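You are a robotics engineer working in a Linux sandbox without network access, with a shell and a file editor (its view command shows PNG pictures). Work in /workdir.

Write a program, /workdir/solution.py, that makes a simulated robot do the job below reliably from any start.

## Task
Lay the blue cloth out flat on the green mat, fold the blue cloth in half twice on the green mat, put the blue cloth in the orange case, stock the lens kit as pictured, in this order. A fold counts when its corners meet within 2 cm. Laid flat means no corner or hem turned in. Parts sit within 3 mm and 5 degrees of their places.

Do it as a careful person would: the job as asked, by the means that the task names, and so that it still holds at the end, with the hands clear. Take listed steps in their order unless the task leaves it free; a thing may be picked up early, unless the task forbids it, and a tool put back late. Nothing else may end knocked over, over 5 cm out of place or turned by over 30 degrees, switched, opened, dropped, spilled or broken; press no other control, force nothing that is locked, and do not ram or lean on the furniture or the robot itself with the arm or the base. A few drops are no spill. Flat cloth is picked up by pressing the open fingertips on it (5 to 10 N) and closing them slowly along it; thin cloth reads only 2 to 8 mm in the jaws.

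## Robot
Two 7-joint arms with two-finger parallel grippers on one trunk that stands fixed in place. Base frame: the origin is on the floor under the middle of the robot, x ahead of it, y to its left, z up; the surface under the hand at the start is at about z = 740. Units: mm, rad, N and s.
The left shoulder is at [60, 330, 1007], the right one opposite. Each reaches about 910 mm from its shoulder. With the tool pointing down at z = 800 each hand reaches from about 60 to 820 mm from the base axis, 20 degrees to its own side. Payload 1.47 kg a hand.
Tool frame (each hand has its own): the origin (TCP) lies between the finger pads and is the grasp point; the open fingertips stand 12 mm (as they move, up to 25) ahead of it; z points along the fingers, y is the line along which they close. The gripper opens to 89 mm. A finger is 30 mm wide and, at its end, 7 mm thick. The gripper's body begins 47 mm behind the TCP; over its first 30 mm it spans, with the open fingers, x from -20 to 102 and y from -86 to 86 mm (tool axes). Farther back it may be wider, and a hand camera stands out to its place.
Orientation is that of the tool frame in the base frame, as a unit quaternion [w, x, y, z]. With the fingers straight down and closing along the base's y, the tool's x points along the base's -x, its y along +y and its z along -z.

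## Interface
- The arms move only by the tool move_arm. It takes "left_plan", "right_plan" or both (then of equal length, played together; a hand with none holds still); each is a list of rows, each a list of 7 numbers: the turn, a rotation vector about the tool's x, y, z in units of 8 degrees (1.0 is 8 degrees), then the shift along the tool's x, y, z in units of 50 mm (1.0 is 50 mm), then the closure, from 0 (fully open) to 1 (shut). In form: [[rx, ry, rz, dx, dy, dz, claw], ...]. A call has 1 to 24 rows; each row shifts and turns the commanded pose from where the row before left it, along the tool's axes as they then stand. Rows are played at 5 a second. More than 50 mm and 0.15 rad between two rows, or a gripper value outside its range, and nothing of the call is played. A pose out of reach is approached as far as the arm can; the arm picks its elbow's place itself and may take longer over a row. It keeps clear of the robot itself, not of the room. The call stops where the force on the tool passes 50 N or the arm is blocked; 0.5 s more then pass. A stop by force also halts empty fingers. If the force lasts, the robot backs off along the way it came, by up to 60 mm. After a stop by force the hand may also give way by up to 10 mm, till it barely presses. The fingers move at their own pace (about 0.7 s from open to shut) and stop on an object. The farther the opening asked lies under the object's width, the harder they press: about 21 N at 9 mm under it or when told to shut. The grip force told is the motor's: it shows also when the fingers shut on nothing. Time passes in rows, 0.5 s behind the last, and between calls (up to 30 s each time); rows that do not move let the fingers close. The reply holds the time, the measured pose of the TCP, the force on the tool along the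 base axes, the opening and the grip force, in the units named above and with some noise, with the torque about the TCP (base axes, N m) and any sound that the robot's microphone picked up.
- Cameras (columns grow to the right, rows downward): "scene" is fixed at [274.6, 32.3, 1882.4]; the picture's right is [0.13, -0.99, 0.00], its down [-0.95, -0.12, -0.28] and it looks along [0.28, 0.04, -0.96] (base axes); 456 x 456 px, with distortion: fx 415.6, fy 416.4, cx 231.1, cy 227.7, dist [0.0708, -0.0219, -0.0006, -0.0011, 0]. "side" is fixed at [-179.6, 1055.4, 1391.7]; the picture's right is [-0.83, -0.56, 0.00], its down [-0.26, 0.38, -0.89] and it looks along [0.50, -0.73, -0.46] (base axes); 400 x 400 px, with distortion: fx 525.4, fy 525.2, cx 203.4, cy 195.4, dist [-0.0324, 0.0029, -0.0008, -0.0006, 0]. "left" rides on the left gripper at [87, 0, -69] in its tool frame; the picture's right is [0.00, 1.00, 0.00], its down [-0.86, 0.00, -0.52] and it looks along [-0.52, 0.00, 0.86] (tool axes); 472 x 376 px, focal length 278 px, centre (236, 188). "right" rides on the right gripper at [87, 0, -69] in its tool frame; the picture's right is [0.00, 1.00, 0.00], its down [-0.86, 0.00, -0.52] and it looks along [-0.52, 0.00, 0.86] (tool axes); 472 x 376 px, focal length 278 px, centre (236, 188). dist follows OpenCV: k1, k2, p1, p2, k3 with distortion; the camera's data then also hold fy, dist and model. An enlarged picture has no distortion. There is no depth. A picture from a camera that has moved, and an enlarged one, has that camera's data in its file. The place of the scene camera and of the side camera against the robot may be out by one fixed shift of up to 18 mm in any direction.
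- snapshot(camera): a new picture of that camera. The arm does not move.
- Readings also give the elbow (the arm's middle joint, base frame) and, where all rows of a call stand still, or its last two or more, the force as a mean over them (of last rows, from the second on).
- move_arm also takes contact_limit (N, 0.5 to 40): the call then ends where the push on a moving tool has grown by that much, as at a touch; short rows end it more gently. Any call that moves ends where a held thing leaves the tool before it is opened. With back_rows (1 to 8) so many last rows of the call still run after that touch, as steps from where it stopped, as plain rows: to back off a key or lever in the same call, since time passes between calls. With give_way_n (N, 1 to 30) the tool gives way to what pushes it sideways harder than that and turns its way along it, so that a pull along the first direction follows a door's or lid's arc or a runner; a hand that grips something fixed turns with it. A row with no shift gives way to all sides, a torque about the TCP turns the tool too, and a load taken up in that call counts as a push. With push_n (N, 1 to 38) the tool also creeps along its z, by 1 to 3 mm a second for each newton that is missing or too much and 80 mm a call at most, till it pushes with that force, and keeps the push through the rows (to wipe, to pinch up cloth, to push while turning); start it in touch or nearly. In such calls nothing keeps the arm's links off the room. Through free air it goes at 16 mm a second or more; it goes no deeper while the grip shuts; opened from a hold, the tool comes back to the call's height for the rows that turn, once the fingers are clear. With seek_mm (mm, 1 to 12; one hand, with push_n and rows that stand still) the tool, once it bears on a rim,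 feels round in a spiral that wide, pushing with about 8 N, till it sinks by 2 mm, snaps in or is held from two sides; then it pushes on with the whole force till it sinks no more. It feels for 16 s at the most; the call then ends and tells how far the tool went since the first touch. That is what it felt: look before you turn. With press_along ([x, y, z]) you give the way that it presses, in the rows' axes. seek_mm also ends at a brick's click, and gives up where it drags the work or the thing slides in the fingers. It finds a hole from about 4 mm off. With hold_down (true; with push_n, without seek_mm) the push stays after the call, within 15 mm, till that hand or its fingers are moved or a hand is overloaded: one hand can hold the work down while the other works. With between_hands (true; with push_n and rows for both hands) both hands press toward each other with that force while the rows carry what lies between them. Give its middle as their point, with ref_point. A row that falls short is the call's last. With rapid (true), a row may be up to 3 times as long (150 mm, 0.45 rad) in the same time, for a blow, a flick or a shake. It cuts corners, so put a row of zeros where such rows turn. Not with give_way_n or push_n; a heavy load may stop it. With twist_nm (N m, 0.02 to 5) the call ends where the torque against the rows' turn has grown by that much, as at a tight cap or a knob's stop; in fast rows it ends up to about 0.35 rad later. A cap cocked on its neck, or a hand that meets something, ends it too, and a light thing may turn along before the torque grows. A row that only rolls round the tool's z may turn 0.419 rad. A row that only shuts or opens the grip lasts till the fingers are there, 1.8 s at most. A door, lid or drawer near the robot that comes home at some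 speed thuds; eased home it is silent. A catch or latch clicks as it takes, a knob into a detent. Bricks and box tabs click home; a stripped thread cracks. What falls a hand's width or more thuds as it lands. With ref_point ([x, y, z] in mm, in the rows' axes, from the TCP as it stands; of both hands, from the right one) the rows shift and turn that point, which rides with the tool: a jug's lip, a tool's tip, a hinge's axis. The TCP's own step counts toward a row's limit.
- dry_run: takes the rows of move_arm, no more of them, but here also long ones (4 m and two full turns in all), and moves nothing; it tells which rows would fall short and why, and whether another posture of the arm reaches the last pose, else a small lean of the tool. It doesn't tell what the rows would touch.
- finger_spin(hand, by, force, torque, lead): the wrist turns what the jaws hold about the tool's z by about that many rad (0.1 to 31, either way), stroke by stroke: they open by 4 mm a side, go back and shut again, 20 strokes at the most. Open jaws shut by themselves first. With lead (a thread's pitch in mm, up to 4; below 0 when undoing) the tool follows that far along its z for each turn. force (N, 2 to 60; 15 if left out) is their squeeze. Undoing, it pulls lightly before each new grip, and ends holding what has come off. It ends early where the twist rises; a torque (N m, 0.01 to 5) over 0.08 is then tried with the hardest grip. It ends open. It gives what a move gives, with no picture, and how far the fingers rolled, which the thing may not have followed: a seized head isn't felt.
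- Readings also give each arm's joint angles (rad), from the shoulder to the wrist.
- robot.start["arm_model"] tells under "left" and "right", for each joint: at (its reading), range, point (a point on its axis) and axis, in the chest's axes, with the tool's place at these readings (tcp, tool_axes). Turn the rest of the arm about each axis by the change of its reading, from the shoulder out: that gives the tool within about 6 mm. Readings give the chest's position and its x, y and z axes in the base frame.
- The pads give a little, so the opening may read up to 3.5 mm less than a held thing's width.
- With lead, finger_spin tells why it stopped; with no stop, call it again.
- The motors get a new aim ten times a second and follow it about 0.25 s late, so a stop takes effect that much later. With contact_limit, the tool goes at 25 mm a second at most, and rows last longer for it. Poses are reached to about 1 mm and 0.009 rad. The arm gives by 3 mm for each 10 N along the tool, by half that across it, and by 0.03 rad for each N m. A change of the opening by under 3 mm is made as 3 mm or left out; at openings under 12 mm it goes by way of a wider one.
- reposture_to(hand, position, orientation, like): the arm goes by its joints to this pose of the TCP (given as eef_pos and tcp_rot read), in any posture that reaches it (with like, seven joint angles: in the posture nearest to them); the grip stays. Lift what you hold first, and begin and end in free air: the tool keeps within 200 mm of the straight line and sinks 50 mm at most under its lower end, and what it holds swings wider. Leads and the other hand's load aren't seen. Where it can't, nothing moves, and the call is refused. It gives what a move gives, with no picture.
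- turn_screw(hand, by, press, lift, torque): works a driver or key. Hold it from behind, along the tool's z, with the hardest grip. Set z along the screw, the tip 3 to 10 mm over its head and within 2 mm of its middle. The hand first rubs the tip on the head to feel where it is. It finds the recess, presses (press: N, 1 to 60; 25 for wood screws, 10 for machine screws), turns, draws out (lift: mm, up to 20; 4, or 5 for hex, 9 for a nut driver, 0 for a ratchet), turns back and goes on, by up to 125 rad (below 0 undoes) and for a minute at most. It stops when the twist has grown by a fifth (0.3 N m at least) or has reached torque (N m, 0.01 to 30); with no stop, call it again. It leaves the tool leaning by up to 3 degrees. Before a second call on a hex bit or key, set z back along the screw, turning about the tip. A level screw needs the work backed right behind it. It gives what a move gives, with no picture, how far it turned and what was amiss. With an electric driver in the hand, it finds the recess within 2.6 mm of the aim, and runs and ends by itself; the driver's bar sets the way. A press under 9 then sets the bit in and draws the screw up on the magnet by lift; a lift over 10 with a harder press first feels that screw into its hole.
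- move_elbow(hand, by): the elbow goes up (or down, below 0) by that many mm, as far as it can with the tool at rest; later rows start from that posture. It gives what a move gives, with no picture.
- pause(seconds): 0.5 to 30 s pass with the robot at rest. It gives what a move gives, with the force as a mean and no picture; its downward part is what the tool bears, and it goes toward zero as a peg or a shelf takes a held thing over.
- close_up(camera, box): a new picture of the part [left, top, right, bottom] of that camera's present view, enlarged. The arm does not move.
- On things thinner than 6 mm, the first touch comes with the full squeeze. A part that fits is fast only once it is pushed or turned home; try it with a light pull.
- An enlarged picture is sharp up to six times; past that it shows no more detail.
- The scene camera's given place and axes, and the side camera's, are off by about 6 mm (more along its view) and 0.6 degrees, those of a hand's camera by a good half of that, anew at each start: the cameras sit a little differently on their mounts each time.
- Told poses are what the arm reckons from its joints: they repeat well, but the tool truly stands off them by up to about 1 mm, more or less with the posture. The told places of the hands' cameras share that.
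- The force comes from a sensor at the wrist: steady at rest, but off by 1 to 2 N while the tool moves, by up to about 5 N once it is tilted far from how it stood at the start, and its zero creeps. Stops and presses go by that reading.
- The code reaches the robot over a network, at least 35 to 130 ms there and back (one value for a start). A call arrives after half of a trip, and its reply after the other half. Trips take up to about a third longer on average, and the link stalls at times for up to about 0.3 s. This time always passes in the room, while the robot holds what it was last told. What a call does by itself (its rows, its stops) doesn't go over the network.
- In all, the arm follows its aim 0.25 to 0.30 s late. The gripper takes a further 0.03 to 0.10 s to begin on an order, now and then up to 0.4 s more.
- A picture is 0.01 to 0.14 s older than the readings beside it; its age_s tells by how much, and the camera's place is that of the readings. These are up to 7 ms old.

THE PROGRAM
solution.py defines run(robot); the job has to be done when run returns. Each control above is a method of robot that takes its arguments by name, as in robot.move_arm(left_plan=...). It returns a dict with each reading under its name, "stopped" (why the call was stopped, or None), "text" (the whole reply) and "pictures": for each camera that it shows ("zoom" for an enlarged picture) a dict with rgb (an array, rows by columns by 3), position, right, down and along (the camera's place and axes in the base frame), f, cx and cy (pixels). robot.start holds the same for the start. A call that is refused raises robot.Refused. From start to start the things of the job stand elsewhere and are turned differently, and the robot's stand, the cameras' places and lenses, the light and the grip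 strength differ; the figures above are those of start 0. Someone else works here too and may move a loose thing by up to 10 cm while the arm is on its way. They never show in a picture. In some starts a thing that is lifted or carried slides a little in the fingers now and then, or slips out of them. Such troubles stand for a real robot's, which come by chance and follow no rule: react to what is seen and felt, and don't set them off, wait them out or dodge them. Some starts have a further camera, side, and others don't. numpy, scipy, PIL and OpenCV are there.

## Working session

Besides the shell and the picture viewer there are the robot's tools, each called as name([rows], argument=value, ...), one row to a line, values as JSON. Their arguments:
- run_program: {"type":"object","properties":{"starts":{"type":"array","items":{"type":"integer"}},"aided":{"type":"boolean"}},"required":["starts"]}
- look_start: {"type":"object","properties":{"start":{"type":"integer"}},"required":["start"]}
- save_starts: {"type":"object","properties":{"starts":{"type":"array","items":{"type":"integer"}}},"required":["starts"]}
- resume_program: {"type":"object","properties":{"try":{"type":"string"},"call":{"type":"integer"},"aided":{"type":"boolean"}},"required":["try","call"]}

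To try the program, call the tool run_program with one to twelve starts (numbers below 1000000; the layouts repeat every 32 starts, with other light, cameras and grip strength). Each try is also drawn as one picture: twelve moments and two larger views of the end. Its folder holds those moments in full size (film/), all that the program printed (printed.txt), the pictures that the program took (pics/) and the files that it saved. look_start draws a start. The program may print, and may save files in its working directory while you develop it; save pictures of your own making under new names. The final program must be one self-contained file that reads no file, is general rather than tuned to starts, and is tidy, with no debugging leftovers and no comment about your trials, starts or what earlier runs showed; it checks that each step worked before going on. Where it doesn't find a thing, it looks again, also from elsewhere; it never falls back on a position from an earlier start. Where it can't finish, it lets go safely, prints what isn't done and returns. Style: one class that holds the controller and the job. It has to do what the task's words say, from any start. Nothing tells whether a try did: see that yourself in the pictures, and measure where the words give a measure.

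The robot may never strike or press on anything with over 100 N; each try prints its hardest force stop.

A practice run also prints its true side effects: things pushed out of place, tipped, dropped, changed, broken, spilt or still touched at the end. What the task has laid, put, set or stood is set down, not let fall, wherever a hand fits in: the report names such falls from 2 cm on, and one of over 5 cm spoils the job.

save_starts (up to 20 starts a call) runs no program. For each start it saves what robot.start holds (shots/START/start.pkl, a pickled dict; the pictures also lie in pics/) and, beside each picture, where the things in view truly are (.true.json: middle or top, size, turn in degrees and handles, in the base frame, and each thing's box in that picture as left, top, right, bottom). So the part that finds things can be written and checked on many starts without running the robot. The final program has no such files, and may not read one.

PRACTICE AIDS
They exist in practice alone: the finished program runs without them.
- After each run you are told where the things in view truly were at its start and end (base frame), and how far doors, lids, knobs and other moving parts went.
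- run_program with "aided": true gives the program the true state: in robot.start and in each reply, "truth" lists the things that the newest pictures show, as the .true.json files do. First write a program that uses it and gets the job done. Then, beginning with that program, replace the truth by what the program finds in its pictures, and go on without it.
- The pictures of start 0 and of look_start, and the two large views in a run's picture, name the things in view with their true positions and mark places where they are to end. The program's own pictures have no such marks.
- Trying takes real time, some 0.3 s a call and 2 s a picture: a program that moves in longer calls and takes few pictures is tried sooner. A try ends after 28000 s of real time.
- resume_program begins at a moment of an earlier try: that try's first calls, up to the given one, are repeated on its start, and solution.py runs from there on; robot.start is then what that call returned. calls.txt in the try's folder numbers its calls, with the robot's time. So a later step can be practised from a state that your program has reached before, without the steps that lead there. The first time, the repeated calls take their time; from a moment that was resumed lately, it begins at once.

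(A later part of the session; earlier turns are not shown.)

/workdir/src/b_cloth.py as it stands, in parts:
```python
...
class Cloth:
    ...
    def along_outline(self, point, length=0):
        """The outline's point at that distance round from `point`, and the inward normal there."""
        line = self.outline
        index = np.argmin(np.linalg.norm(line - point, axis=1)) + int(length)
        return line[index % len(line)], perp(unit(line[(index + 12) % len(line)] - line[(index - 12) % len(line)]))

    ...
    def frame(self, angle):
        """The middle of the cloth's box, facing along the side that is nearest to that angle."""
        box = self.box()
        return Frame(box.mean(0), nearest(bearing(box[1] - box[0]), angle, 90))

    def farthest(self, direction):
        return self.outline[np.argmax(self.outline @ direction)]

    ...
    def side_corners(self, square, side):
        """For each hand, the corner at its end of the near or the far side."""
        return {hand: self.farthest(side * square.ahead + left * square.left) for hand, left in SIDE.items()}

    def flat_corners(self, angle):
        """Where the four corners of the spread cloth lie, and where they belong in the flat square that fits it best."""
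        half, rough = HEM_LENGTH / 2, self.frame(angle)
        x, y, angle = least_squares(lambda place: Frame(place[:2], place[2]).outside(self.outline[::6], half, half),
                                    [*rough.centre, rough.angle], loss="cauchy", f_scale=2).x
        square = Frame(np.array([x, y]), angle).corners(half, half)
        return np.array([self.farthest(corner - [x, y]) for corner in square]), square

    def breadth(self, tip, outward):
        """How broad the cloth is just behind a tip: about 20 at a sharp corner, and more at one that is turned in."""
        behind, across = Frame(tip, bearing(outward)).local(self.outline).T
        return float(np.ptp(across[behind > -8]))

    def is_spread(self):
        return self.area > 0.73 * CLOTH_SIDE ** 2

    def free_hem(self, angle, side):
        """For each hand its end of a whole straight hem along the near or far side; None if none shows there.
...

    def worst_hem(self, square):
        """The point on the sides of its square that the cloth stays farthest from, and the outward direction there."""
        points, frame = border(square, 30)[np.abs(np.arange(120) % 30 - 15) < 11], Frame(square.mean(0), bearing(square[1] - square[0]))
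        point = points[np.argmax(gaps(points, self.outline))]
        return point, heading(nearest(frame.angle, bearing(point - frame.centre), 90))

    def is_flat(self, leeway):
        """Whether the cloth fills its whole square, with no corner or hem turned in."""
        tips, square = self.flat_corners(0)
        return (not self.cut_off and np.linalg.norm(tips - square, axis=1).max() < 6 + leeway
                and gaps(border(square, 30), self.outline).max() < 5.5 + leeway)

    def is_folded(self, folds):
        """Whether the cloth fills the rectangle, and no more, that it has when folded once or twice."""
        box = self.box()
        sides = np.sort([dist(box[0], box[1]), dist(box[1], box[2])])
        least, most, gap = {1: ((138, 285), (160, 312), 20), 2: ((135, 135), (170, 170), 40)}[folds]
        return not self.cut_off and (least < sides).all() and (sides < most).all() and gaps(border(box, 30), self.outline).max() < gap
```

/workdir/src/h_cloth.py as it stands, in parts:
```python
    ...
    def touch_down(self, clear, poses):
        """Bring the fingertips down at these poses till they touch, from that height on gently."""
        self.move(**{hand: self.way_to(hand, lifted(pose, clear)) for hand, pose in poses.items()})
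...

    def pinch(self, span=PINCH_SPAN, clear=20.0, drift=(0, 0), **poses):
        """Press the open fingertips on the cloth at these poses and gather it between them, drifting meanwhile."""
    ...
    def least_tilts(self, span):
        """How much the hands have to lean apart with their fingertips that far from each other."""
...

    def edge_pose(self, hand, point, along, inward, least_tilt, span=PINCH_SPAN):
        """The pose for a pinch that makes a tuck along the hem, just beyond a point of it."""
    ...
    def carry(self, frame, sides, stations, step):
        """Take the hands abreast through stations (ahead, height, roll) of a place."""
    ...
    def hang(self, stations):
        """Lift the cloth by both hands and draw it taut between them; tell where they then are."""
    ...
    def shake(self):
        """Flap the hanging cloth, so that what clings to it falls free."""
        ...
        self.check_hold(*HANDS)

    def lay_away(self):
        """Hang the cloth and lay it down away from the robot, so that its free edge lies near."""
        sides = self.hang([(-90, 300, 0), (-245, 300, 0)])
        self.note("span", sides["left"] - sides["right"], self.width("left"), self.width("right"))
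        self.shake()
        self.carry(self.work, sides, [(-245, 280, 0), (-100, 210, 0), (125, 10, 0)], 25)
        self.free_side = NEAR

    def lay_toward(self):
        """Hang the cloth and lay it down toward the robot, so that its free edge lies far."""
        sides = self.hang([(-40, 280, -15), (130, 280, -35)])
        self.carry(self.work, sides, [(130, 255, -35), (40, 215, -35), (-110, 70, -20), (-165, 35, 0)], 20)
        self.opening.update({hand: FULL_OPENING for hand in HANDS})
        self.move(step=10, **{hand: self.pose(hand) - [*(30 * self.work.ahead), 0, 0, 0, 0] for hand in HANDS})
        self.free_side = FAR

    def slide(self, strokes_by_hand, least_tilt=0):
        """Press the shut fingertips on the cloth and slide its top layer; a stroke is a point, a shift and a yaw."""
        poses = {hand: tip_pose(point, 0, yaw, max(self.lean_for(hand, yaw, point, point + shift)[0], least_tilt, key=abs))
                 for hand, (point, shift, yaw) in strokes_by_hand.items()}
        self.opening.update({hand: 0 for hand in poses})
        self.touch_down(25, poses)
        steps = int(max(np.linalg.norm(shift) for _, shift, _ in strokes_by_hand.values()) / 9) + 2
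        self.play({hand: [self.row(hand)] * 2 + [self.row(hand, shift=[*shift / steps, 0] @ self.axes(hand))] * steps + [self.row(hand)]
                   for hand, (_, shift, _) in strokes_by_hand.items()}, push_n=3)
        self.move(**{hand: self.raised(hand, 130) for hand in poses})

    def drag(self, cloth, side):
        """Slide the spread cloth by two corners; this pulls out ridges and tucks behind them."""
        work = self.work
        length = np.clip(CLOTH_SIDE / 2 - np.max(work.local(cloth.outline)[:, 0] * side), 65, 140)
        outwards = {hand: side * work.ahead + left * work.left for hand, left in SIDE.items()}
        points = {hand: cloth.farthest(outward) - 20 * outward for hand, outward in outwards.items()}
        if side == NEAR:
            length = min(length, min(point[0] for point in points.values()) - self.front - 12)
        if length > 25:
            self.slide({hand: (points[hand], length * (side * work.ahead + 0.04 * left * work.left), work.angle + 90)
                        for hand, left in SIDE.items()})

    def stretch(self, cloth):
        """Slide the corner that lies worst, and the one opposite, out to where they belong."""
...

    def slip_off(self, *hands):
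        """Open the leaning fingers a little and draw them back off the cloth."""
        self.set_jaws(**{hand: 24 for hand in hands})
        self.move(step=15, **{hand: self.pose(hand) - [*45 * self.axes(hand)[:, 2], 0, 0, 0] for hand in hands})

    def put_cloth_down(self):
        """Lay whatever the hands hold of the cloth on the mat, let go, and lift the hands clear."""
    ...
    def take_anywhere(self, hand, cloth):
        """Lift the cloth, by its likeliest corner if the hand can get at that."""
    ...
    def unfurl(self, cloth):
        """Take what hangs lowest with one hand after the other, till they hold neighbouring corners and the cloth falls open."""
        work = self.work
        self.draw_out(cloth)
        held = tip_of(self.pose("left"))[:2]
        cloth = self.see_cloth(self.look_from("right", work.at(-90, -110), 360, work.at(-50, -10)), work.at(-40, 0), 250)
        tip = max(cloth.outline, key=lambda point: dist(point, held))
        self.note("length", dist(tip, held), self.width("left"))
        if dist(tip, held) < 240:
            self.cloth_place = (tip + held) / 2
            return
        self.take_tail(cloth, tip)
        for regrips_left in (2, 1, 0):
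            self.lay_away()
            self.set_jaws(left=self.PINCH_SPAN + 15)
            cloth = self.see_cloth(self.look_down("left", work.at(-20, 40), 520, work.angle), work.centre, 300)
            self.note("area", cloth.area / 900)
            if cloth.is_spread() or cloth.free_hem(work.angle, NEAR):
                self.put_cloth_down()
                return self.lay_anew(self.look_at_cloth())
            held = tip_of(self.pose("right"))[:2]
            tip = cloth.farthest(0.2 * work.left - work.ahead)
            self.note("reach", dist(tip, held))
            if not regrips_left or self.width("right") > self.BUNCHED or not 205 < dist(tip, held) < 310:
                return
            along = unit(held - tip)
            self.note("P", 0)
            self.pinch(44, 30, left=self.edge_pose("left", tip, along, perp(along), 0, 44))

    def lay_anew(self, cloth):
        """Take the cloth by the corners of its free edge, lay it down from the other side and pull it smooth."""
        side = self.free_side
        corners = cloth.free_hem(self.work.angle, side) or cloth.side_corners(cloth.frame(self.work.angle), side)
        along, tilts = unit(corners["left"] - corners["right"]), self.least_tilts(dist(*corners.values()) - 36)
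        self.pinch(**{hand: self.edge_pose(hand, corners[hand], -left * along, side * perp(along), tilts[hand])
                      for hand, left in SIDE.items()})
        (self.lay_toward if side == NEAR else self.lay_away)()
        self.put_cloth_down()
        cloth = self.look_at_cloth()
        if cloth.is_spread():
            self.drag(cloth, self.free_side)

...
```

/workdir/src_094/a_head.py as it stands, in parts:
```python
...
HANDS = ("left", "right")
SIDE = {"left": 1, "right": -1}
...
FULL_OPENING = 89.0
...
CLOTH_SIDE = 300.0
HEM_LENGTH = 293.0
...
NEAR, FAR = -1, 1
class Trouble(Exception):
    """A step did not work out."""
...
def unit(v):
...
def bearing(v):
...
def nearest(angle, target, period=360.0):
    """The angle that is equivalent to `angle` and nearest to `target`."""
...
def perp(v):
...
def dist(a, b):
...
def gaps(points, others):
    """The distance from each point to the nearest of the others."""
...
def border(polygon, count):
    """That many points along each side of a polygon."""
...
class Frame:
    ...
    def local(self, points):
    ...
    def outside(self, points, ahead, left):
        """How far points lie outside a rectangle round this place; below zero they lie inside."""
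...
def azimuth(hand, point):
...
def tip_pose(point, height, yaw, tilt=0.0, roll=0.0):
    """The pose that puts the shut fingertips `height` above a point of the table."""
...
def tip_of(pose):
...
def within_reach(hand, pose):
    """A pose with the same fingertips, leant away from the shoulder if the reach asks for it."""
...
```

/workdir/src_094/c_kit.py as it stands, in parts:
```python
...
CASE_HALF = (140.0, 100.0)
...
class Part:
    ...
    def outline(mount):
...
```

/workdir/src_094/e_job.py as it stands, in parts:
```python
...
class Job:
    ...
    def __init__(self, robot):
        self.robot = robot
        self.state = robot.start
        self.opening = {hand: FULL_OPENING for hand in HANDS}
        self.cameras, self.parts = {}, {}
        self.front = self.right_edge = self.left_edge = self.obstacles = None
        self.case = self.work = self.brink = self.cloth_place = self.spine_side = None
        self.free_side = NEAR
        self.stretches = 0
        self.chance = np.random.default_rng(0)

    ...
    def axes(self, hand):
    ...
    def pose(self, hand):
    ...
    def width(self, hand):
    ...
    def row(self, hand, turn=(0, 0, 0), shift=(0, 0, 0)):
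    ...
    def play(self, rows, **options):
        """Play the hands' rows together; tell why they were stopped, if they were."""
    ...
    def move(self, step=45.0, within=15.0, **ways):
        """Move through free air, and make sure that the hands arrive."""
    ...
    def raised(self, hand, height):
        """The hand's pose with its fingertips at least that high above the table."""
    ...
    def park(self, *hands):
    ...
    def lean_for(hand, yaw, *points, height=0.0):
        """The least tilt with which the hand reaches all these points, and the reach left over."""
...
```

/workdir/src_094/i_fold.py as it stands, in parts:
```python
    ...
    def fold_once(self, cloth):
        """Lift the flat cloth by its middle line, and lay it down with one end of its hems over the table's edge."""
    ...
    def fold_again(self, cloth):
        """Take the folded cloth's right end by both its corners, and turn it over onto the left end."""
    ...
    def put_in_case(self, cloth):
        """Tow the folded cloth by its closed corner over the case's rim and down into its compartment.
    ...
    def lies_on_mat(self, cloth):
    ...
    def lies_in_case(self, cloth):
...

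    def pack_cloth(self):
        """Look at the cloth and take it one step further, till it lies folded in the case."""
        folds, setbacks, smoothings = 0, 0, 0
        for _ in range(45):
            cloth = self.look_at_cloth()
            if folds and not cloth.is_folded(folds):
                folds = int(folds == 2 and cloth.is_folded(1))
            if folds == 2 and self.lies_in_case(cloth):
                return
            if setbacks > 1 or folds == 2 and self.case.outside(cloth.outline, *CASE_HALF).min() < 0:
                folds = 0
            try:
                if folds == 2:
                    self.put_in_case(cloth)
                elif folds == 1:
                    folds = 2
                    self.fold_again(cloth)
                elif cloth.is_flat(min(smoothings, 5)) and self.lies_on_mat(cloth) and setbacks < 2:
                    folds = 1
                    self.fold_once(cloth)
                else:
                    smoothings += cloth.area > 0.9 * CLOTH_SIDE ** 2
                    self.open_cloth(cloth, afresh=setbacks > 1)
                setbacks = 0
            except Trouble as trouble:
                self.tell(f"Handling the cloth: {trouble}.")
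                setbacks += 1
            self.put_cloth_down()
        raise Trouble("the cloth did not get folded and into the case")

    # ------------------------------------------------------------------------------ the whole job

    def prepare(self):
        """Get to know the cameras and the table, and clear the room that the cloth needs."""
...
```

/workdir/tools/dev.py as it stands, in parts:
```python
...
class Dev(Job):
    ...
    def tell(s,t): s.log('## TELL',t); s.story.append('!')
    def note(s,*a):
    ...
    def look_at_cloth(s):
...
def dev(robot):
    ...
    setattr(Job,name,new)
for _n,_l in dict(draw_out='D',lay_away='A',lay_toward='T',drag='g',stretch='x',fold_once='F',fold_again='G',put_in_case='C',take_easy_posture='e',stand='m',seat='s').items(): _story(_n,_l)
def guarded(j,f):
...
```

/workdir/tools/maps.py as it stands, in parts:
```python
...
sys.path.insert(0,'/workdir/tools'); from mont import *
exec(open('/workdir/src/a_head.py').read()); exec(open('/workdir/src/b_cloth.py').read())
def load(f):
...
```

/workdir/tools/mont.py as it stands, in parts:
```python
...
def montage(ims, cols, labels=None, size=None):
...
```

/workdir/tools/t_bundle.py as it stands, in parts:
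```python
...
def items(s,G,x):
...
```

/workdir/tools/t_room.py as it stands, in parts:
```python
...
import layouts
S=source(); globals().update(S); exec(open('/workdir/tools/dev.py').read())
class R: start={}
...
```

View /workdir/view/a.png

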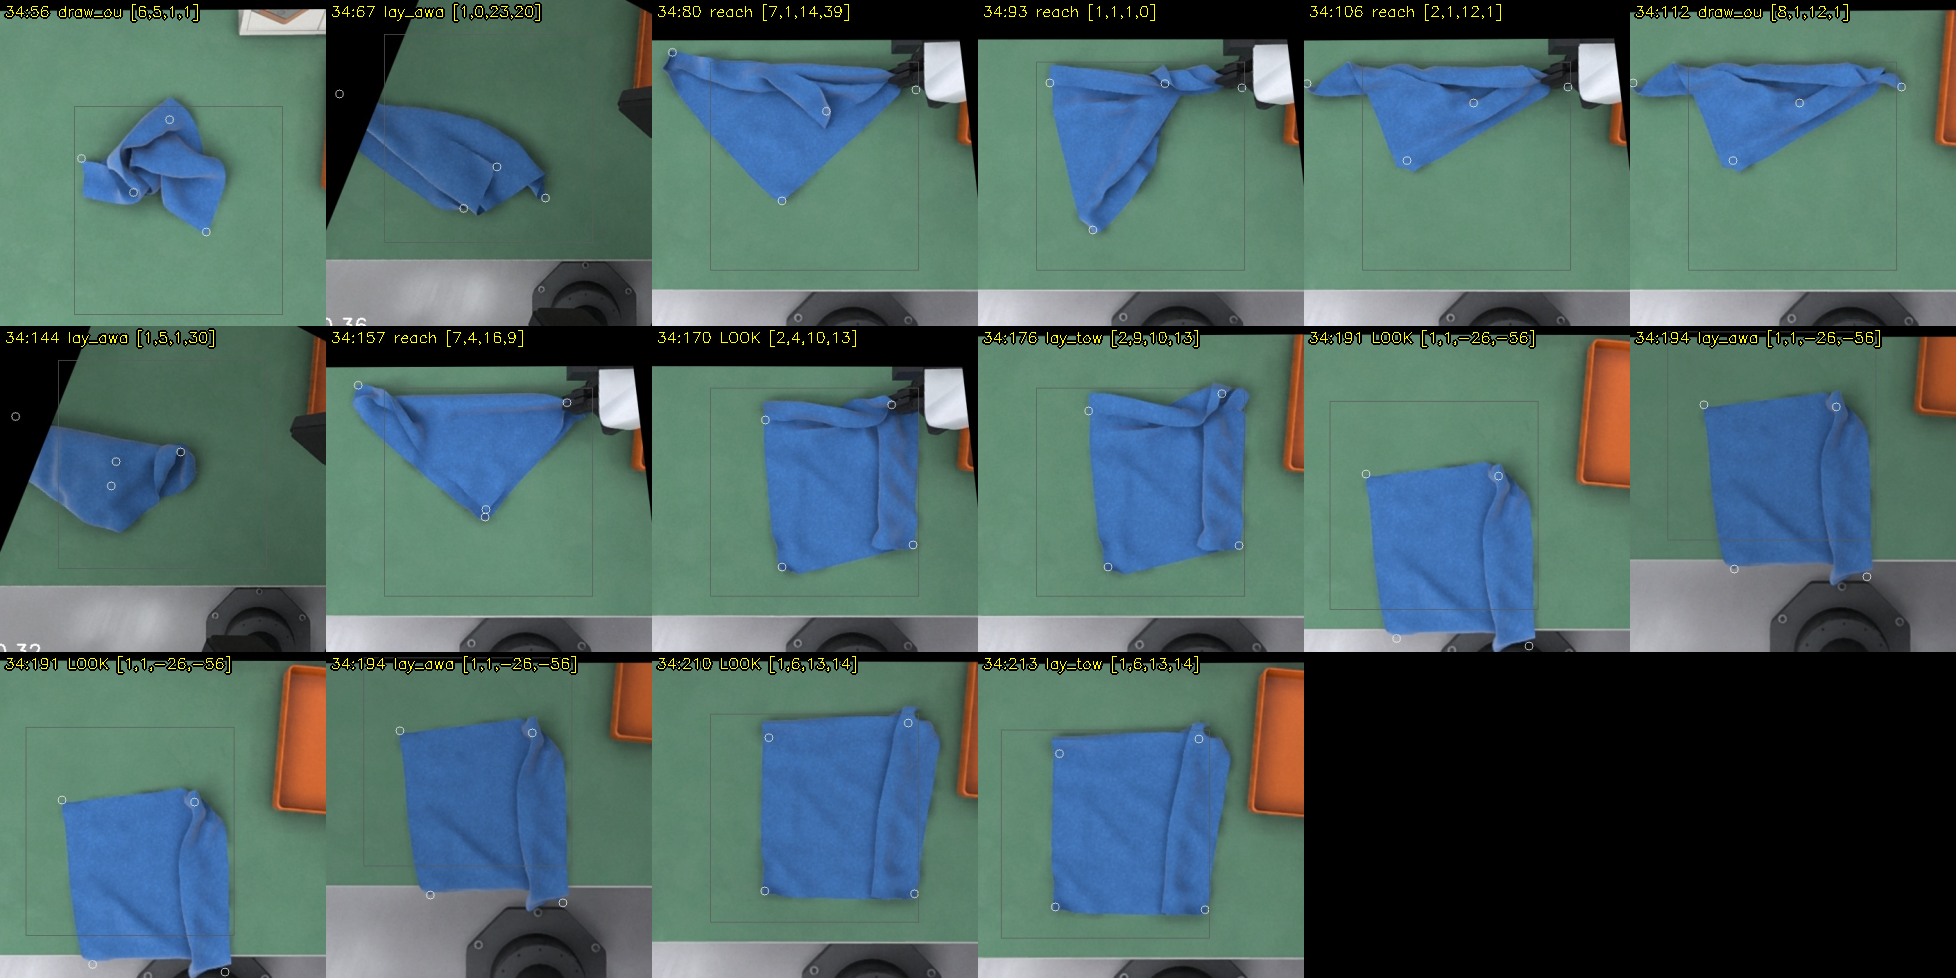

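```bash
cd /workdir && python3 - <<'E'
p='src/h_cloth.py'; s=open(p).read()
a=s.index('    def lay_away'); b=s.index('    def slip_off')
new='''    def lay_away(self):
        """Hang the cloth and lay it down away from the robot, so that its free edge lies near."""
        sides = self.hang([(-90, 300, 0), (-245, 300, 0)])
        self.note("span", sides["left"] - sides["right"], self.width("left"), self.width("right"))
        self.shake()
        self.carry(self.work, sides, [(-245, 280, 0), (-100, 210, 0), (115, 25, 0)], 25)
        self.free_side = NEAR

    def lay_toward(self):
        """Hang the cloth and lay it down toward the robot, so that its free edge lies far."""
        sides = self.hang([(-40, 280, -15), (130, 280, -35)])
        self.carry(self.work, sides, [(130, 255, -35), (40, 215, -35), (-110, 70, -20), (-160, 35, 0)], 20)
        self.free_side = FAR

    def slide(self, strokes_by_hand, back=0):
        """Press the shut fingertips on the cloth and slide its top layer, first that far the other way.

        A stroke is a point, a shift and a yaw.
        """
        points = [point for point, _, _ in strokes_by_hand.values()]
        tilts = self.least_tilts(dist(*points) if len(points) > 1 else np.inf)
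        poses = {hand: tip_pose(point, 0, yaw, max(self.lean_for(hand, yaw, point, point + shift)[0], tilts[hand], key=abs))
                 for hand, (point, shift, yaw) in strokes_by_hand.items()}
        self.opening.update({hand: 0 for hand in poses})
        self.touch_down(25, poses)
        rows = {hand: [self.row(hand)] * 2 for hand in poses}
        for share in (-1, 1) if back else (1,):
            legs = {hand: share * back * unit(shift) + max(share, 0) * shift for hand, (_, shift, _) in strokes_by_hand.items()}
            steps = int(max(map(np.linalg.norm, legs.values())) / 9) + 2
            for hand, leg in legs.items():
                rows[hand] += [self.row(hand, shift=[*leg / steps, 0] @ self.axes(hand))] * steps + [self.row(hand)]
        self.play(rows, push_n=3)
        self.move(**{hand: self.raised(hand, 130) for hand in poses})

    def drag(self, cloth, side):
        """Slide the spread cloth by two corners; this pulls out ridges and tucks behind them."""
        work = self.work
        length = np.clip(CLOTH_SIDE / 2 - np.max(work.local(cloth.outline)[:, 0] * side), 65, 140)
        outwards = {hand: side * work.ahead + left * work.left for hand, left in SIDE.items()}
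        points = {hand: cloth.farthest(outward) - 20 * outward for hand, outward in outwards.items()}
        if side == NEAR:
            length = min(length, min(point[0] for point in points.values()) - self.front - 28)
        if length > 25:
            self.slide({hand: (points[hand], length * (side * work.ahead + 0.04 * left * work.left), work.angle + 90)
                        for hand, left in SIDE.items()})

    def widen(self, ends):
        """Slide the two ends of the free hem apart; this pulls out the pleats that cross it."""
        along, lack = unit(ends["left"] - ends["right"]), HEM_LENGTH - dist(*ends.values())
        self.slide({hand: (ends[hand] - 16 * left * along + 16 * self.free_side * perp(along), share * lack * left * along, self.work.angle + 90)
                    for (hand, left), share in zip(SIDE.items(), (0.6, 0.5))})

    def stretch(self, tips, square):
        """Slide the corner that lies worst, and the one opposite, out to where they belong."""
        worst = np.argmax(np.linalg.norm(square - tips, axis=1))
        pair, strokes_by_hand = sorted([worst, (worst + 2) % 4], key=lambda index: -square[index] @ self.work.left), {}
        for hand, index in zip(HANDS, pair):
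            outward = unit(square[index] - square.mean(0))
            yaw = nearest(bearing(outward) + 90, azimuth(hand, tips[index]), 180)
            strokes_by_hand[hand] = tips[index] - 16 * outward, square[index] - tips[index] + 3 * outward, yaw
        self.slide(strokes_by_hand)

    def unroll(self, edge, inward, lack):
        """Rub the spread cloth in from a point of its edge and out again. What was curled under there stays behind."""
        hand, other = HANDS if self.work.local(edge)[1] > -20 else HANDS[::-1]
        self.park(other)
        self.note("unroll", lack)
        yaw = nearest(bearing(inward) + 90, azimuth(hand, edge), 180)
        self.slide({hand: (edge + 9 * inward, -(3 + lack / 2) * inward, yaw)}, back=min(25 + lack, 55))

    def smooth(self, cloth):
        """Pull a corner out that lacks cloth; where that did not help or does not fit, unroll the edge."""
        tips, square = cloth.flat_corners(self.work.angle)
        tip, corner = max(zip(tips, square), key=lambda pair: dist(*pair))
        dents, stretched, self.stretched = cloth.dents(square), self.stretched, None
        sharp = dist(tip, corner) < 9 or cloth.breadth(tip, unit(corner - square.mean(0))) < 33
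        if not dents or dist(tip, corner) > 5 and sharp and (stretched is None or dist(stretched, corner) > 60):
            self.stretched = corner
            return self.stretch(tips, square)
        for dent in dents[:2]:
            self.unroll(*dent)

'''
s=s[:a]+new+s[b:]
a=s.index('    def lay_anew')
s=s[:a]+'''    def lay_anew(self, ends):
        """Take the cloth by the ends of its free edge and lay it down from the other side."""
        side = self.free_side
        along, tilts = unit(ends["left"] - ends["right"]), self.least_tilts(dist(*ends.values()) - 36)
        self.pinch(**{hand: self.edge_pose(hand, ends[hand], -left * along, side * perp(along), tilts[hand])
                      for hand, left in SIDE.items()})
        (self.lay_toward if side == NEAR else self.lay_away)()
        self.opening.update({hand: FULL_OPENING for hand in HANDS})
        self.move(step=10, **{hand: within_reach(hand, self.pose(hand) + [*(30 * side * self.work.ahead), 0, 0, 0, 0]) for hand in HANDS})

    def open_cloth(self, cloth, done):
        """One go at opening the cloth further. `done` names the goes since it was last gathered up; tell this one's name."""
        work, last = self.work, done[-1] if done else None
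        self.cloth_place = work.centre
        ends = cloth.free_hem(work.angle, self.free_side)
        if self.case.outside(cloth.centre, *CASE_HALF) < 20:
            self.park("left")
            self.take_anywhere("right", cloth)
            return "gathered"
        if last == "stuck" or done.count("laid") > 3 or not (ends or cloth.is_spread()):
            self.unfurl(cloth)
            return "gathered"
        if cloth.is_spread() and (last == "laid" or cloth.outline[:, 0].min() < self.front + 5):
            self.drag(cloth, self.free_side if last == "laid" else FAR)
            return "dragged"
        if (cloth.area > 0.8 * CLOTH_SIDE ** 2 and done[-7:] != ["smoothed"] * 7
                and dist(cloth.centre, work.centre) < 90 and self.lies_on_mat(cloth)):
            self.smooth(cloth)
            return "smoothed"
        if ends and dist(*ends.values()) < 262 and last != "widened" and all(map(self.can_pinch, ends.values())):
            self.widen(ends)
            return "widened"
        self.lay_anew(ends or cloth.side_corners(cloth.frame(work.angle), self.free_side))
        return "laid"
'''
s=s.replace('''            if cloth.is_spread() or cloth.free_hem(work.angle, NEAR):
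                self.put_cloth_down()
                return self.lay_anew(self.look_at_cloth())
            held = tip_of(self.pose("right"))[:2]
            tip = cloth.farthest(0.2 * work.left - work.ahead)
            self.note("reach", dist(tip, held))
            if not regrips_left or self.width("right") > self.BUNCHED or not 205 < dist(tip, held) < 310:
                return
''','''            held, tip = tip_of(self.pose("right"))[:2], cloth.farthest(0.2 * work.left - work.ahead)
            if (cloth.is_spread() or cloth.free_hem(work.angle, NEAR) or not regrips_left
                    or self.width("right") > self.BUNCHED or not 205 < dist(tip, held) < 310):
                return
''').replace("for regrips_left in (2, 1, 0):","for regrips_left in (1, 0):")
open(p,'w').write(s)

p='src/b_cloth.py'; s=open(p).read()
a=s.index('    def worst_hem'); b=s.index('    def is_flat')
s=s[:a]+'''    def dents(self, square):
        """Where the outline stays well inside its square, worst first: the point, the inward direction and the lack."""
        rim, dents = border(square, 30), []
        lacks = gaps(rim, self.outline)
        for index in np.argsort(-lacks):
            edge, inward = self.along_outline(rim[index])
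            if lacks[index] > 6.5 and all(dist(edge, other) > 70 for other, _, _ in dents):
                dents.append((edge, inward, lacks[index]))
        return dents

'''+s[b:]
open(p,'w').write(s)

p='src/e_job.py'; s=open(p).read()
s=s.replace("        self.stretches = 0\n","        self.stretched = None\n")
open(p,'w').write(s)

p='src/i_fold.py'; s=open(p).read()
a=s.index('    def pack_cloth'); b=s.index('    # ------------------------------------------------------------------------------ the whole job')
s=s[:a]+'''    def pack_cloth(self):
        """Look at the cloth and take it one step further, till it lies folded in the case."""
        folds, setbacks, done = 0, 0, []
        for _ in range(90):
            cloth = self.look_at_cloth()
            if folds and not cloth.is_folded(folds):
                folds = int(folds == 2 and cloth.is_folded(1))
            if folds == 2 and self.lies_in_case(cloth):
                return
            if setbacks > 1:
                folds, done = 0, ["stuck"]
            if folds == 2 and self.case.outside(cloth.outline, *CASE_HALF).min() < 0:
                folds = 0
            try:
                if folds == 2:
                    self.put_in_case(cloth)
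                elif folds == 1:
                    folds = 2
                    self.fold_again(cloth)
                elif cloth.is_flat(min(done.count("smoothed"), 5)) and self.lies_on_mat(cloth) and setbacks < 2:
                    folds, done = 1, []
                    self.fold_once(cloth)
                else:
                    go = self.open_cloth(cloth, done)
                    done = [] if go == "gathered" else done + [go]
                setbacks = 0
            except Trouble as trouble:
                self.tell(f"Handling the cloth: {trouble}.")
                setbacks += 1
            self.put_cloth_down()
        raise Trouble("the cloth did not get folded and into the case")

'''+s[b:]
open(p,'w').write(s)
p='tools/dev.py'; s=open(p).read()
s=s.replace("stretch='x',","stretch='x',widen='W',")
open(p,'w').write(s)
E
cat tools/exp_drop.py; for d in runs/095_start43 runs/095_start44 runs/094_start23; do grep -n -B4 -A3 "TELL" $d/log.txt | head -12 | cut -c1-170; ls $d/pics | tail -8 | tr '\n' ' '; done
```

```text
import pickle
def run(robot):
    j=dev(robot); out=[]; D={}
    def grab(name,box=None):
        p=dict(j.shoot('right',box)); p['truth']={k:dict(v) for k,v in j.T.items()}; p['cam']=j.cameras['right']; D[name]=p
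    try:
        for h in HANDS: j.take_easy_posture(h)
        j.calibrate('right'); j.act('snapshot',camera='scene'); j.overview('right',-200); j.true_layout(); rng=np.random.default_rng(int(j.case.centre.sum()*7))
        for k,part in enumerate(PARTS):
            try:
                j.pick(part,0); p=j.pose('right'); to=j.case.centre; u=unit(to-j.parts[part]); L=dist(to,j.parts[part])
                f=rng.uniform(.15,.9); n=int(L/30)+1; rows=[]
                for i in range(n+3):
                    if i>=f*n-1: j.opening['right']=2*part.radius+8
                    rows.append(j.row('right',shift=j.axes('right').T@[*(u*L/n*(i<n)),0]))
                j.play({'right':rows}); j.act('pause',seconds=2); j.overview('right',-230); grab(part.name+'_far'); t=j.T[part.name]
                j.log('## drop',part.name,'aim',j.parts[part]+u*L*f,t['centre'],'in case',j.case.local(t['centre']),'tilt',t['tilt'],t['foot_top_z'],t['size'],t['yaw'])
                out.append((t['tilt'],int(t['foot_top_z'][0]-740),int(dist(j.parts[part]+u*L*f,t['centre']))))
                if t['centre'][2]<700: continue
                q=np.array(t['centre'][:2])
                for y in (-50,50):
                    j.move(right=j.way_to('right',j.reaching('right',q,130,azimuth('right',q)+y),150)); grab(part.name+'_%d'%y)
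            except Trouble as e: out.append(repr(e)[:40]); j.release(part)
    except Exception as e:
        import traceback; j.log(traceback.format_exc()); out.append(repr(e))
    pickle.dump({'pics':D},open('data.pkl','wb'))
    print(str(out).replace("'","").replace(' ',''),'%.0f'%(_time.time()-j.t0))
46-53 close_up [[654, 384, 745], [633, 294, 740], [643, 172, 741], [775, 247, 741]] 0.23 811.0
47-54 t83 move<pick<stand_aside R[467, -59, 60, 33, 0, 0] F[0, 0, 0] w46.8 q[0.3, 0.3, 0.3, -0.1, 0.1] 
48-55 t85 feel<pick<stand_aside R[467, -60, 31, 33, 0, 0] F[0, 0, 0] w46.8 q[0.4, 0.3, 0.2, -0.1, 0.1] 
49-56 t86 set_jaws<pick<stand_aside R[467, -60, 30, 33, 0, 0] F[0, 0, 0] w0.0 q[0.4, 0.3, 0.2, -0.1, 0.1] 
50:## TELL Moving the pocket microscope aside: the pocket microscope is not in the fingers.
51-57 t87 set_jaws<release<persist R[467, -60, 30, 33, 0, 0] F[0, 0, 0] w38.7 q[0.4, 0.3, 0.2, -0.1, 0.1] 
52-58 t89 move<release<persist R[467, -60, 130, 33, 0, 0] F[0, 0, 0] w38.7 q[0.3, 0.1, 0.3, -0.1, 0.0] 
53-59 t90 move<hover<locate R[467, -59, 130, 33, 0, 0] F[0, 0, 0] w88.8 q[0.3, 0.1, 0.3, -0.0, 0.0] 
--
61-71 t107 move<overview<search R[408, -110, 427, 0, 33, 0] F[0, 0, 0] w88.8 q[0.1, -0.6, 0.4, -0.0, 0.5] 
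62-73 snapshot [[654, 384, 745], [633, 294, 740], [643, 172, 741], [775, 247, 741]] 0.23 811.0
63-74 t110 move<overview<search R[408, -371, 427, 0, 33, 0] F[-1, 0, 0] w88.8 q[0.1, -0.8, -0.1, -0.1, -0.0] 
129_right.json 129_right.png 132_right.json 132_right.png 136_right.json 136_right.png 139_right.json 139_right.png 33-39 close_up [[645, 207, 746], [617, 133, 741], [615, 0, 741], [745, 120, 740]] 0.24 809.0
34-40 t63 move<pick<stand_aside R[425, -164, 62, 24, 0, 0] F[0, 0, 0] w46.8 q[0.3, 0.0, 0.1, 0.0, -0.0] 
35-41 t65 feel<pick<stand_aside R[426, -164, 29, 24, 0, 0] F[0, 0, 0] w46.8 q[0.3, 0.1, 0.1, -0.0, 0.0] 
36-42 t66 set_jaws<pick<stand_aside R[426, -164, 29, 24, 0, 0] F[0, 0, 0] w0.0 q[0.3, 0.1, 0.1, -0.0, 0.0] 
37:## TELL Moving the pocket microscope aside: the pocket microscope is not in the fingers.
38-43 t68 set_jaws<release<persist R[426, -164, 29, 24, 0, 0] F[0, 0, 0] w38.8 q[0.3, 0.1, 0.1, -0.0, 0.0] 
39-44 t70 move<release<persist R[425, -165, 131, 24, 0, 0] F[0, 0, 0] w38.8 q[0.3, -0.1, 0.1, 0.0, -0.0] 
40-45 t71 move<hover<locate R[425, -165, 129, 24, 0, 0] F[0, 0, 0] w88.8 q[0.3, -0.1, 0.1, 0.0, -0.0] 
--
48-57 t87 move<overview<search R[408, -109, 427, 0, 33, 0] F[0, 0, 0] w88.8 q[0.1, -0.6, 0.4, -0.0, 0.6] 
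49-59 snapshot [[645, 207, 746], [617, 133, 741], [615, 0, 741], [745, 120, 740]] 0.24 809.0
50-60 t91 move<overview<search R[408, -370, 427, 0, 33, 0] F[0, 0, 0] w88.8 q[0.1, -0.8, -0.2, -0.1, -0.0] 
113_right.json 113_right.png 116_right.json 116_right.png 120_right.json 120_right.png 123_right.json 123_right.png 23-28 t50 set_jaws<pick<stand_aside R[531, 116, 29, 44, 0, 0] F[0, 0, 0] w38.4 q[0.7, 0.8, 0.0, -0.0, 0.0] 
24-29 t52 move<pick<stand_aside R[531, 116, 128, 44, 0, 0] F[0, 0, 0] w38.4 q[0.7, 0.7, 0.0, -0.0, 0.0] 
25-## stand
26-30 t56 move<bring<stand R[436, -285, 131, 7, 0, 0] F[0, 0, 0] w12.0 q[0.3, -0.2, -0.2, -0.1, 0.1] stopped in row 14 (right hand): the held thing left the tool; the com
27:## TELL Moving the tissue pot aside: stopped in row 14 (right hand): the held thing left the tool; the commanded pose is now the measured one.
28-31 t57 set_jaws<release<persist R[436, -285, 131, 7, 0, 0] F[0, 0, 0] w53.2 q[0.3, -0.2, -0.2, -0.1, 0.1] 
29-32 t58 move<release<persist R[436, -285, 131, 7, 0, 0] F[0, 0, 0] w53.2 q[0.3, -0.2, -0.2, -0.1, 0.1] 
30-33 t61 move<hover<locate R[531, 116, 128, 43, 0, 0] F[0, -1, 0] w88.7 q[0.7, 0.7, 0.1, -0.1, 0.0] 
--
38-45 t78 move<overview<search R[409, -111, 426, 0, 33, 0] F[0, 0, 0] w88.7 q[0.4, -0.6, 0.2, -0.2, 0.7] 
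39-47 snapshot [[570, 338, 742], [585, 240, 747], [616, 145, 741], [661, 306, 741]] 0.24 791.0
40-48 t82 move<overview<search R[408, -371, 428, 0, 33, 0] F[0, 0, 0] w88.7 q[0.4, -0.9, -0.3, -0.3, 0.2] 
100_right.json 100_right.png 104_right.json 104_right.png 107_right.json 107_right.png 111_right.json 111_right.png 
```

```bash
cd /workdir && sed -n 24,48p runs/095_start44/log.txt | cut -c1-150; python3 - <<'E'
import sys,glob; sys.path.insert(0,'tools'); from mont import *
ims=[];L=[]
for d,a,b in (('095_start44',9,15),('095_start43',13,19),('094_start23',7,13)):
    fs=sorted(glob.glob('runs/%s/pics/*.png'%d))[a:b]
    for f in fs: ims.append(cv2.imread(f)); L.append(f[5:].replace('/pics','')[:-4])
cv2.imwrite('view/a.png',montage(ims,6,L,(330,264)))
E
```

```text
29 t49 move<pick<stand_aside R[500, -93, 142, 28, 0, 0] F[0, 0, 0] w18.8 q[0.4, 0.2, 0.1, -0.0, 0.0] 
## stand
30 t51 move<bring<stand R[418, -310, 143, 3, 0, 0] F[0, 0, 0] w18.8 q[0.1, -0.3, -0.1, -0.0, 0.0] 
31 t53 move<stand<stand_aside R[418, -311, 73, 3, 0, 0] F[0, 0, 0] w18.8 q[0.1, -0.2, -0.1, -0.0, 0.0] 
32 t55 feel<stand<stand_aside R[418, -310, 43, 3, 0, 0] F[0, 0, 1] w18.8 q[0.1, -0.1, -0.1, -0.0, 0.0] stopped in row 4 (right hand): the force on the
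33 t56 set_jaws<release<stand R[418, -310, 43, 3, 0, 0] F[0, 0, 0] w33.2 q[0.1, -0.1, -0.1, -0.0, 0.0] 
34 t58 move<release<stand R[417, -311, 144, 3, 0, 0] F[0, 0, 0] w33.2 q[0.1, -0.3, -0.1, -0.0, 0.0] 
35 t60 move<hover<locate R[425, -164, 130, 24, 0, 0] F[0, 0, 0] w88.8 q[0.3, -0.1, 0.1, 0.0, -0.0] 
37 snapshot [[645, 207, 746], [617, 133, 741], [615, 0, 741], [745, 120, 740]] 0.24 809.0
39 close_up [[645, 207, 746], [617, 133, 741], [615, 0, 741], [745, 120, 740]] 0.24 809.0
40 t63 move<pick<stand_aside R[425, -164, 62, 24, 0, 0] F[0, 0, 0] w46.8 q[0.3, 0.0, 0.1, 0.0, -0.0] 
41 t65 feel<pick<stand_aside R[426, -164, 29, 24, 0, 0] F[0, 0, 0] w46.8 q[0.3, 0.1, 0.1, -0.0, 0.0] 
42 t66 set_jaws<pick<stand_aside R[426, -164, 29, 24, 0, 0] F[0, 0, 0] w0.0 q[0.3, 0.1, 0.1, -0.0, 0.0] 
## TELL Moving the pocket microscope aside: the pocket microscope is not in the fingers.
43 t68 set_jaws<release<persist R[426, -164, 29, 24, 0, 0] F[0, 0, 0] w38.8 q[0.3, 0.1, 0.1, -0.0, 0.0] 
44 t70 move<release<persist R[425, -165, 131, 24, 0, 0] F[0, 0, 0] w38.8 q[0.3, -0.1, 0.1, 0.0, -0.0] 
45 t71 move<hover<locate R[425, -165, 129, 24, 0, 0] F[0, 0, 0] w88.8 q[0.3, -0.1, 0.1, 0.0, -0.0] 
47 snapshot [[645, 207, 746], [617, 133, 741], [615, 0, 741], [745, 120, 740]] 0.24 809.0
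48 t74 move<overview<search R[409, -231, 427, 0, 33, 0] F[0, 0, 0] w88.8 q[0.1, -0.8, 0.2, -0.0, 0.3] 
50 snapshot [[645, 207, 746], [617, 133, 741], [615, 0, 741], [745, 120, 740]] 0.24 809.0
51 t78 move<overview<search R[408, 20, 428, 0, 33, 0] F[0, 0, 0] w88.8 q[0.0, -0.3, 0.8, -0.2, 0.9] 
53 snapshot [[645, 207, 746], [617, 133, 741], [615, 0, 741], [745, 120, 740]] 0.24 809.0
54 t83 move<overview<search R[411, -521, 427, 0, 33, 0] F[0, 0, 0] w88.8 q[0.1, -0.7, -0.5, -0.2, -0.3] 
56 snapshot [[645, 207, 746], [617, 133, 741], [615, 0, 741], [745, 120, 740]] 0.24 809.0
57 t87 move<overview<search R[408, -109, 427, 0, 33, 0] F[0, 0, 0] w88.8 q[0.1, -0.6, 0.4, -0.0, 0.6] 
```

View /workdir/view/a.png

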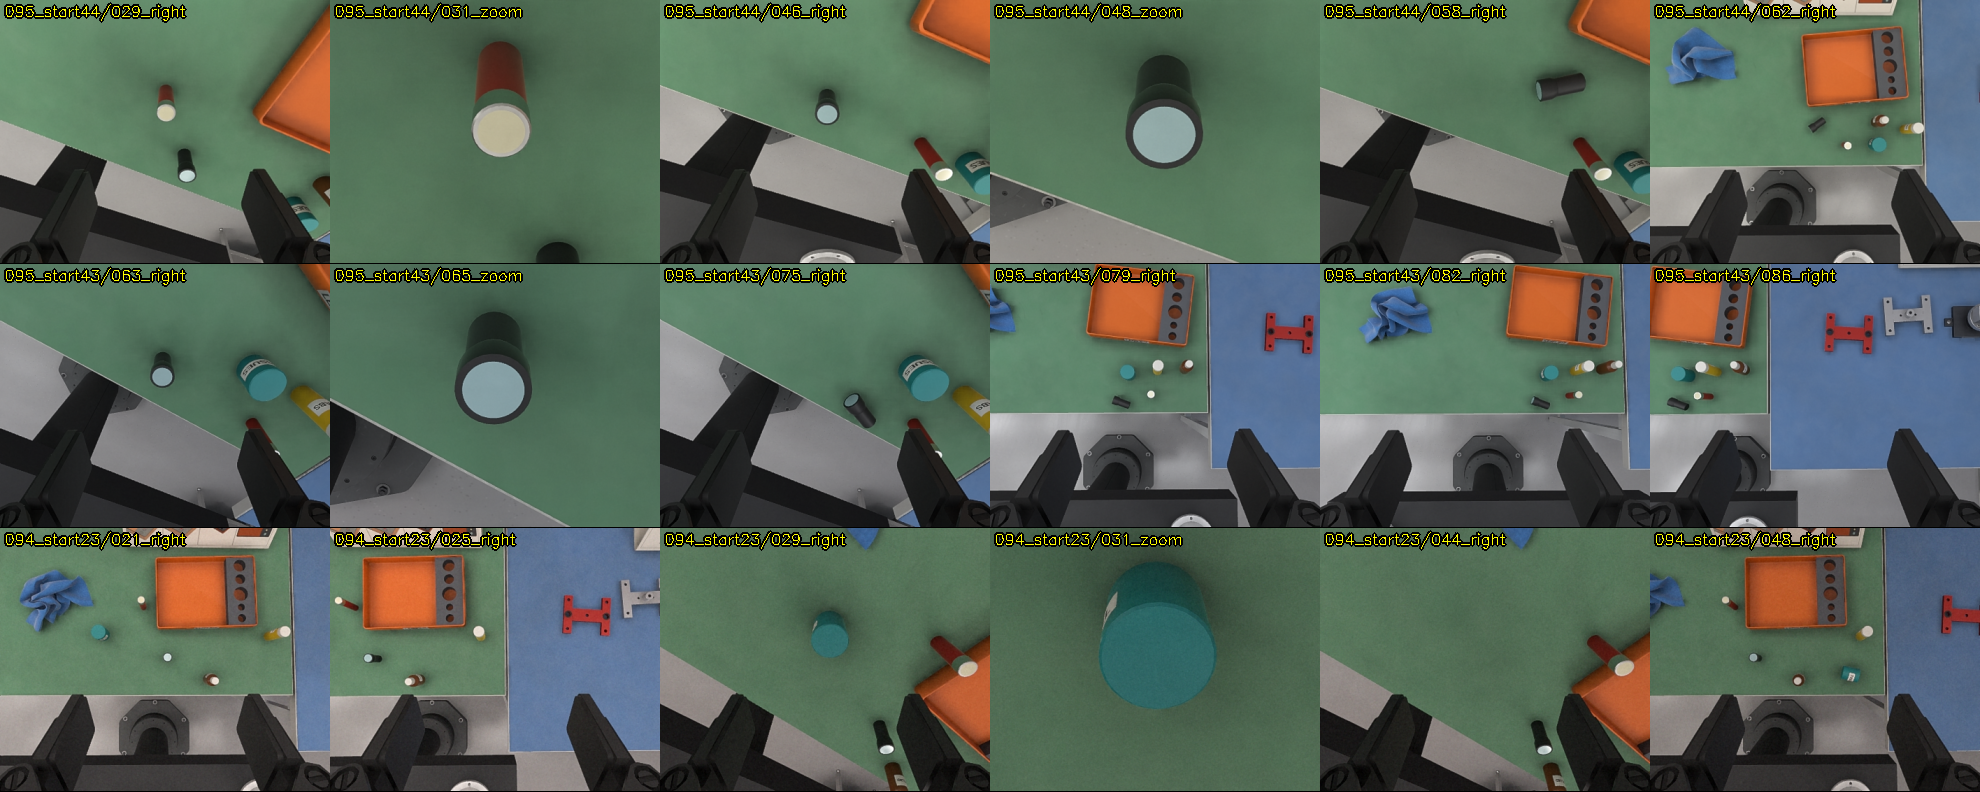

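```bash
cd /workdir && ls tools shots | head -70 | tr '\n' ' '; python3 - <<'E'
import pickle,glob,json
f=sorted(glob.glob('shots/*/start.pkl'))[0]; s=pickle.load(open(f,'rb')); m=s['arm_model']['right']
for j in m['joints'] if 'joints' in m else m: print(j if not isinstance(j,str) else (j,m[j]))
t=json.load(open(sorted(glob.glob(f.replace('start.pkl','pics/*scene*.true.json')))[0]))
for x in (t if isinstance(t,list) else t.get('things',t)):
    if any(k in x['name'] for k in('micro','torch','pot','swab','bottle')): print(x)
E
```

```text
shots: 0 1 10 11 12 13 14 15 16 17 18 19 2 20 21 22 23 24 25 26 27 28 29 3 30 31 32 33 34 35 4 5 6 7 8 9  tools: base.py bundle.pkl cm.py data.py dev.py exp_book_edge.py exp_collect.py exp_drop.py exp_edgegrab.py exp_fold1_edge.py exp_fold1_over.py exp_fold2_drape.py exp_full.py exp_kit.py exp_tab.py kin.py layouts.py lg.sh lib.py maps.py mk.sh mont.py old_lib.py pm.sh show.sh t_area.py t_bundle.py t_c.py t_case.py t_col.py t_drawn.py ('at', [1.90834, -0.7196, -1.53188, 1.76767, -0.72867, 1.44653, -2.64487])
('range', [[-3.05433, 3.05433], [-2.02458, 2.05949], [-3.05433, 3.05433], [-0.05236, 3.15905], [-3.05433, 3.05433], [-1.65806, 3.10669], [-3.05433, 3.05433]])
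('point', [[60.0, -330.0, 0.0], [60.0, -330.0, 0.0], [123.9, -512.2, 220.3], [172.9, -493.4, 221.7], [502.5, -373.2, 237.5], [502.5, -373.2, 237.5], [569.6, -337.1, 140.6]])
('axis', [[0.0, 0.0, 1.0], [-0.9436, -0.3311, 0.0], [0.2182, -0.622, 0.752], [-0.2856, 0.6962, 0.6586], [0.8725, 0.4732, -0.1219], [-0.4771, 0.8788, -0.0031], [0.0032, -0.0017, -1.0]])
('slides', [False, False, False, False, False, False, False])
('tcp', [570.1, -337.3, -9.2])
('tool_axes', [[-1.0, -0.0006, -0.0032], [-0.0006, 1.0, -0.0017], [0.0032, -0.0017, -1.0]])
{'name': 'lens fluid bottle', 'centre': [407.0, -216.0, 778.0], 'size': [32.0, 32.0, 76.0], 'yaw': -12.0, 'tilt': 0, 'foot_top_z': [740.0, 816.0], 'box': [321, 301, 337, 315]}
{'name': 'swab tube', 'centre': [437.0, -364.0, 781.0], 'size': [27.0, 27.0, 82.0], 'yaw': 64.0, 'tilt': 0, 'foot_top_z': [740.0, 822.0], 'box': [379, 297, 401, 311]}
{'name': 'tissue pot', 'centre': [460.0, -151.0, 763.0], 'size': [39.0, 39.0, 46.0], 'yaw': -72.0, 'tilt': 0, 'foot_top_z': [740.0, 786.0], 'box': [297, 276, 313, 293]}
{'name': 'pen torch', 'centre': [444.0, -263.0, 772.0], 'size': [19.0, 19.0, 64.0], 'yaw': -169.0, 'tilt': 0, 'foot_top_z': [740.0, 804.0], 'box': [342, 291, 355, 301]}
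{'name': 'pocket microscope', 'centre': [520.0, -369.0, 764.0], 'size': [25.0, 25.0, 48.0], 'yaw': -96.0, 'tilt': 0, 'foot_top_z': [740.0, 788.0], 'box': [382, 267, 398, 278]}
```

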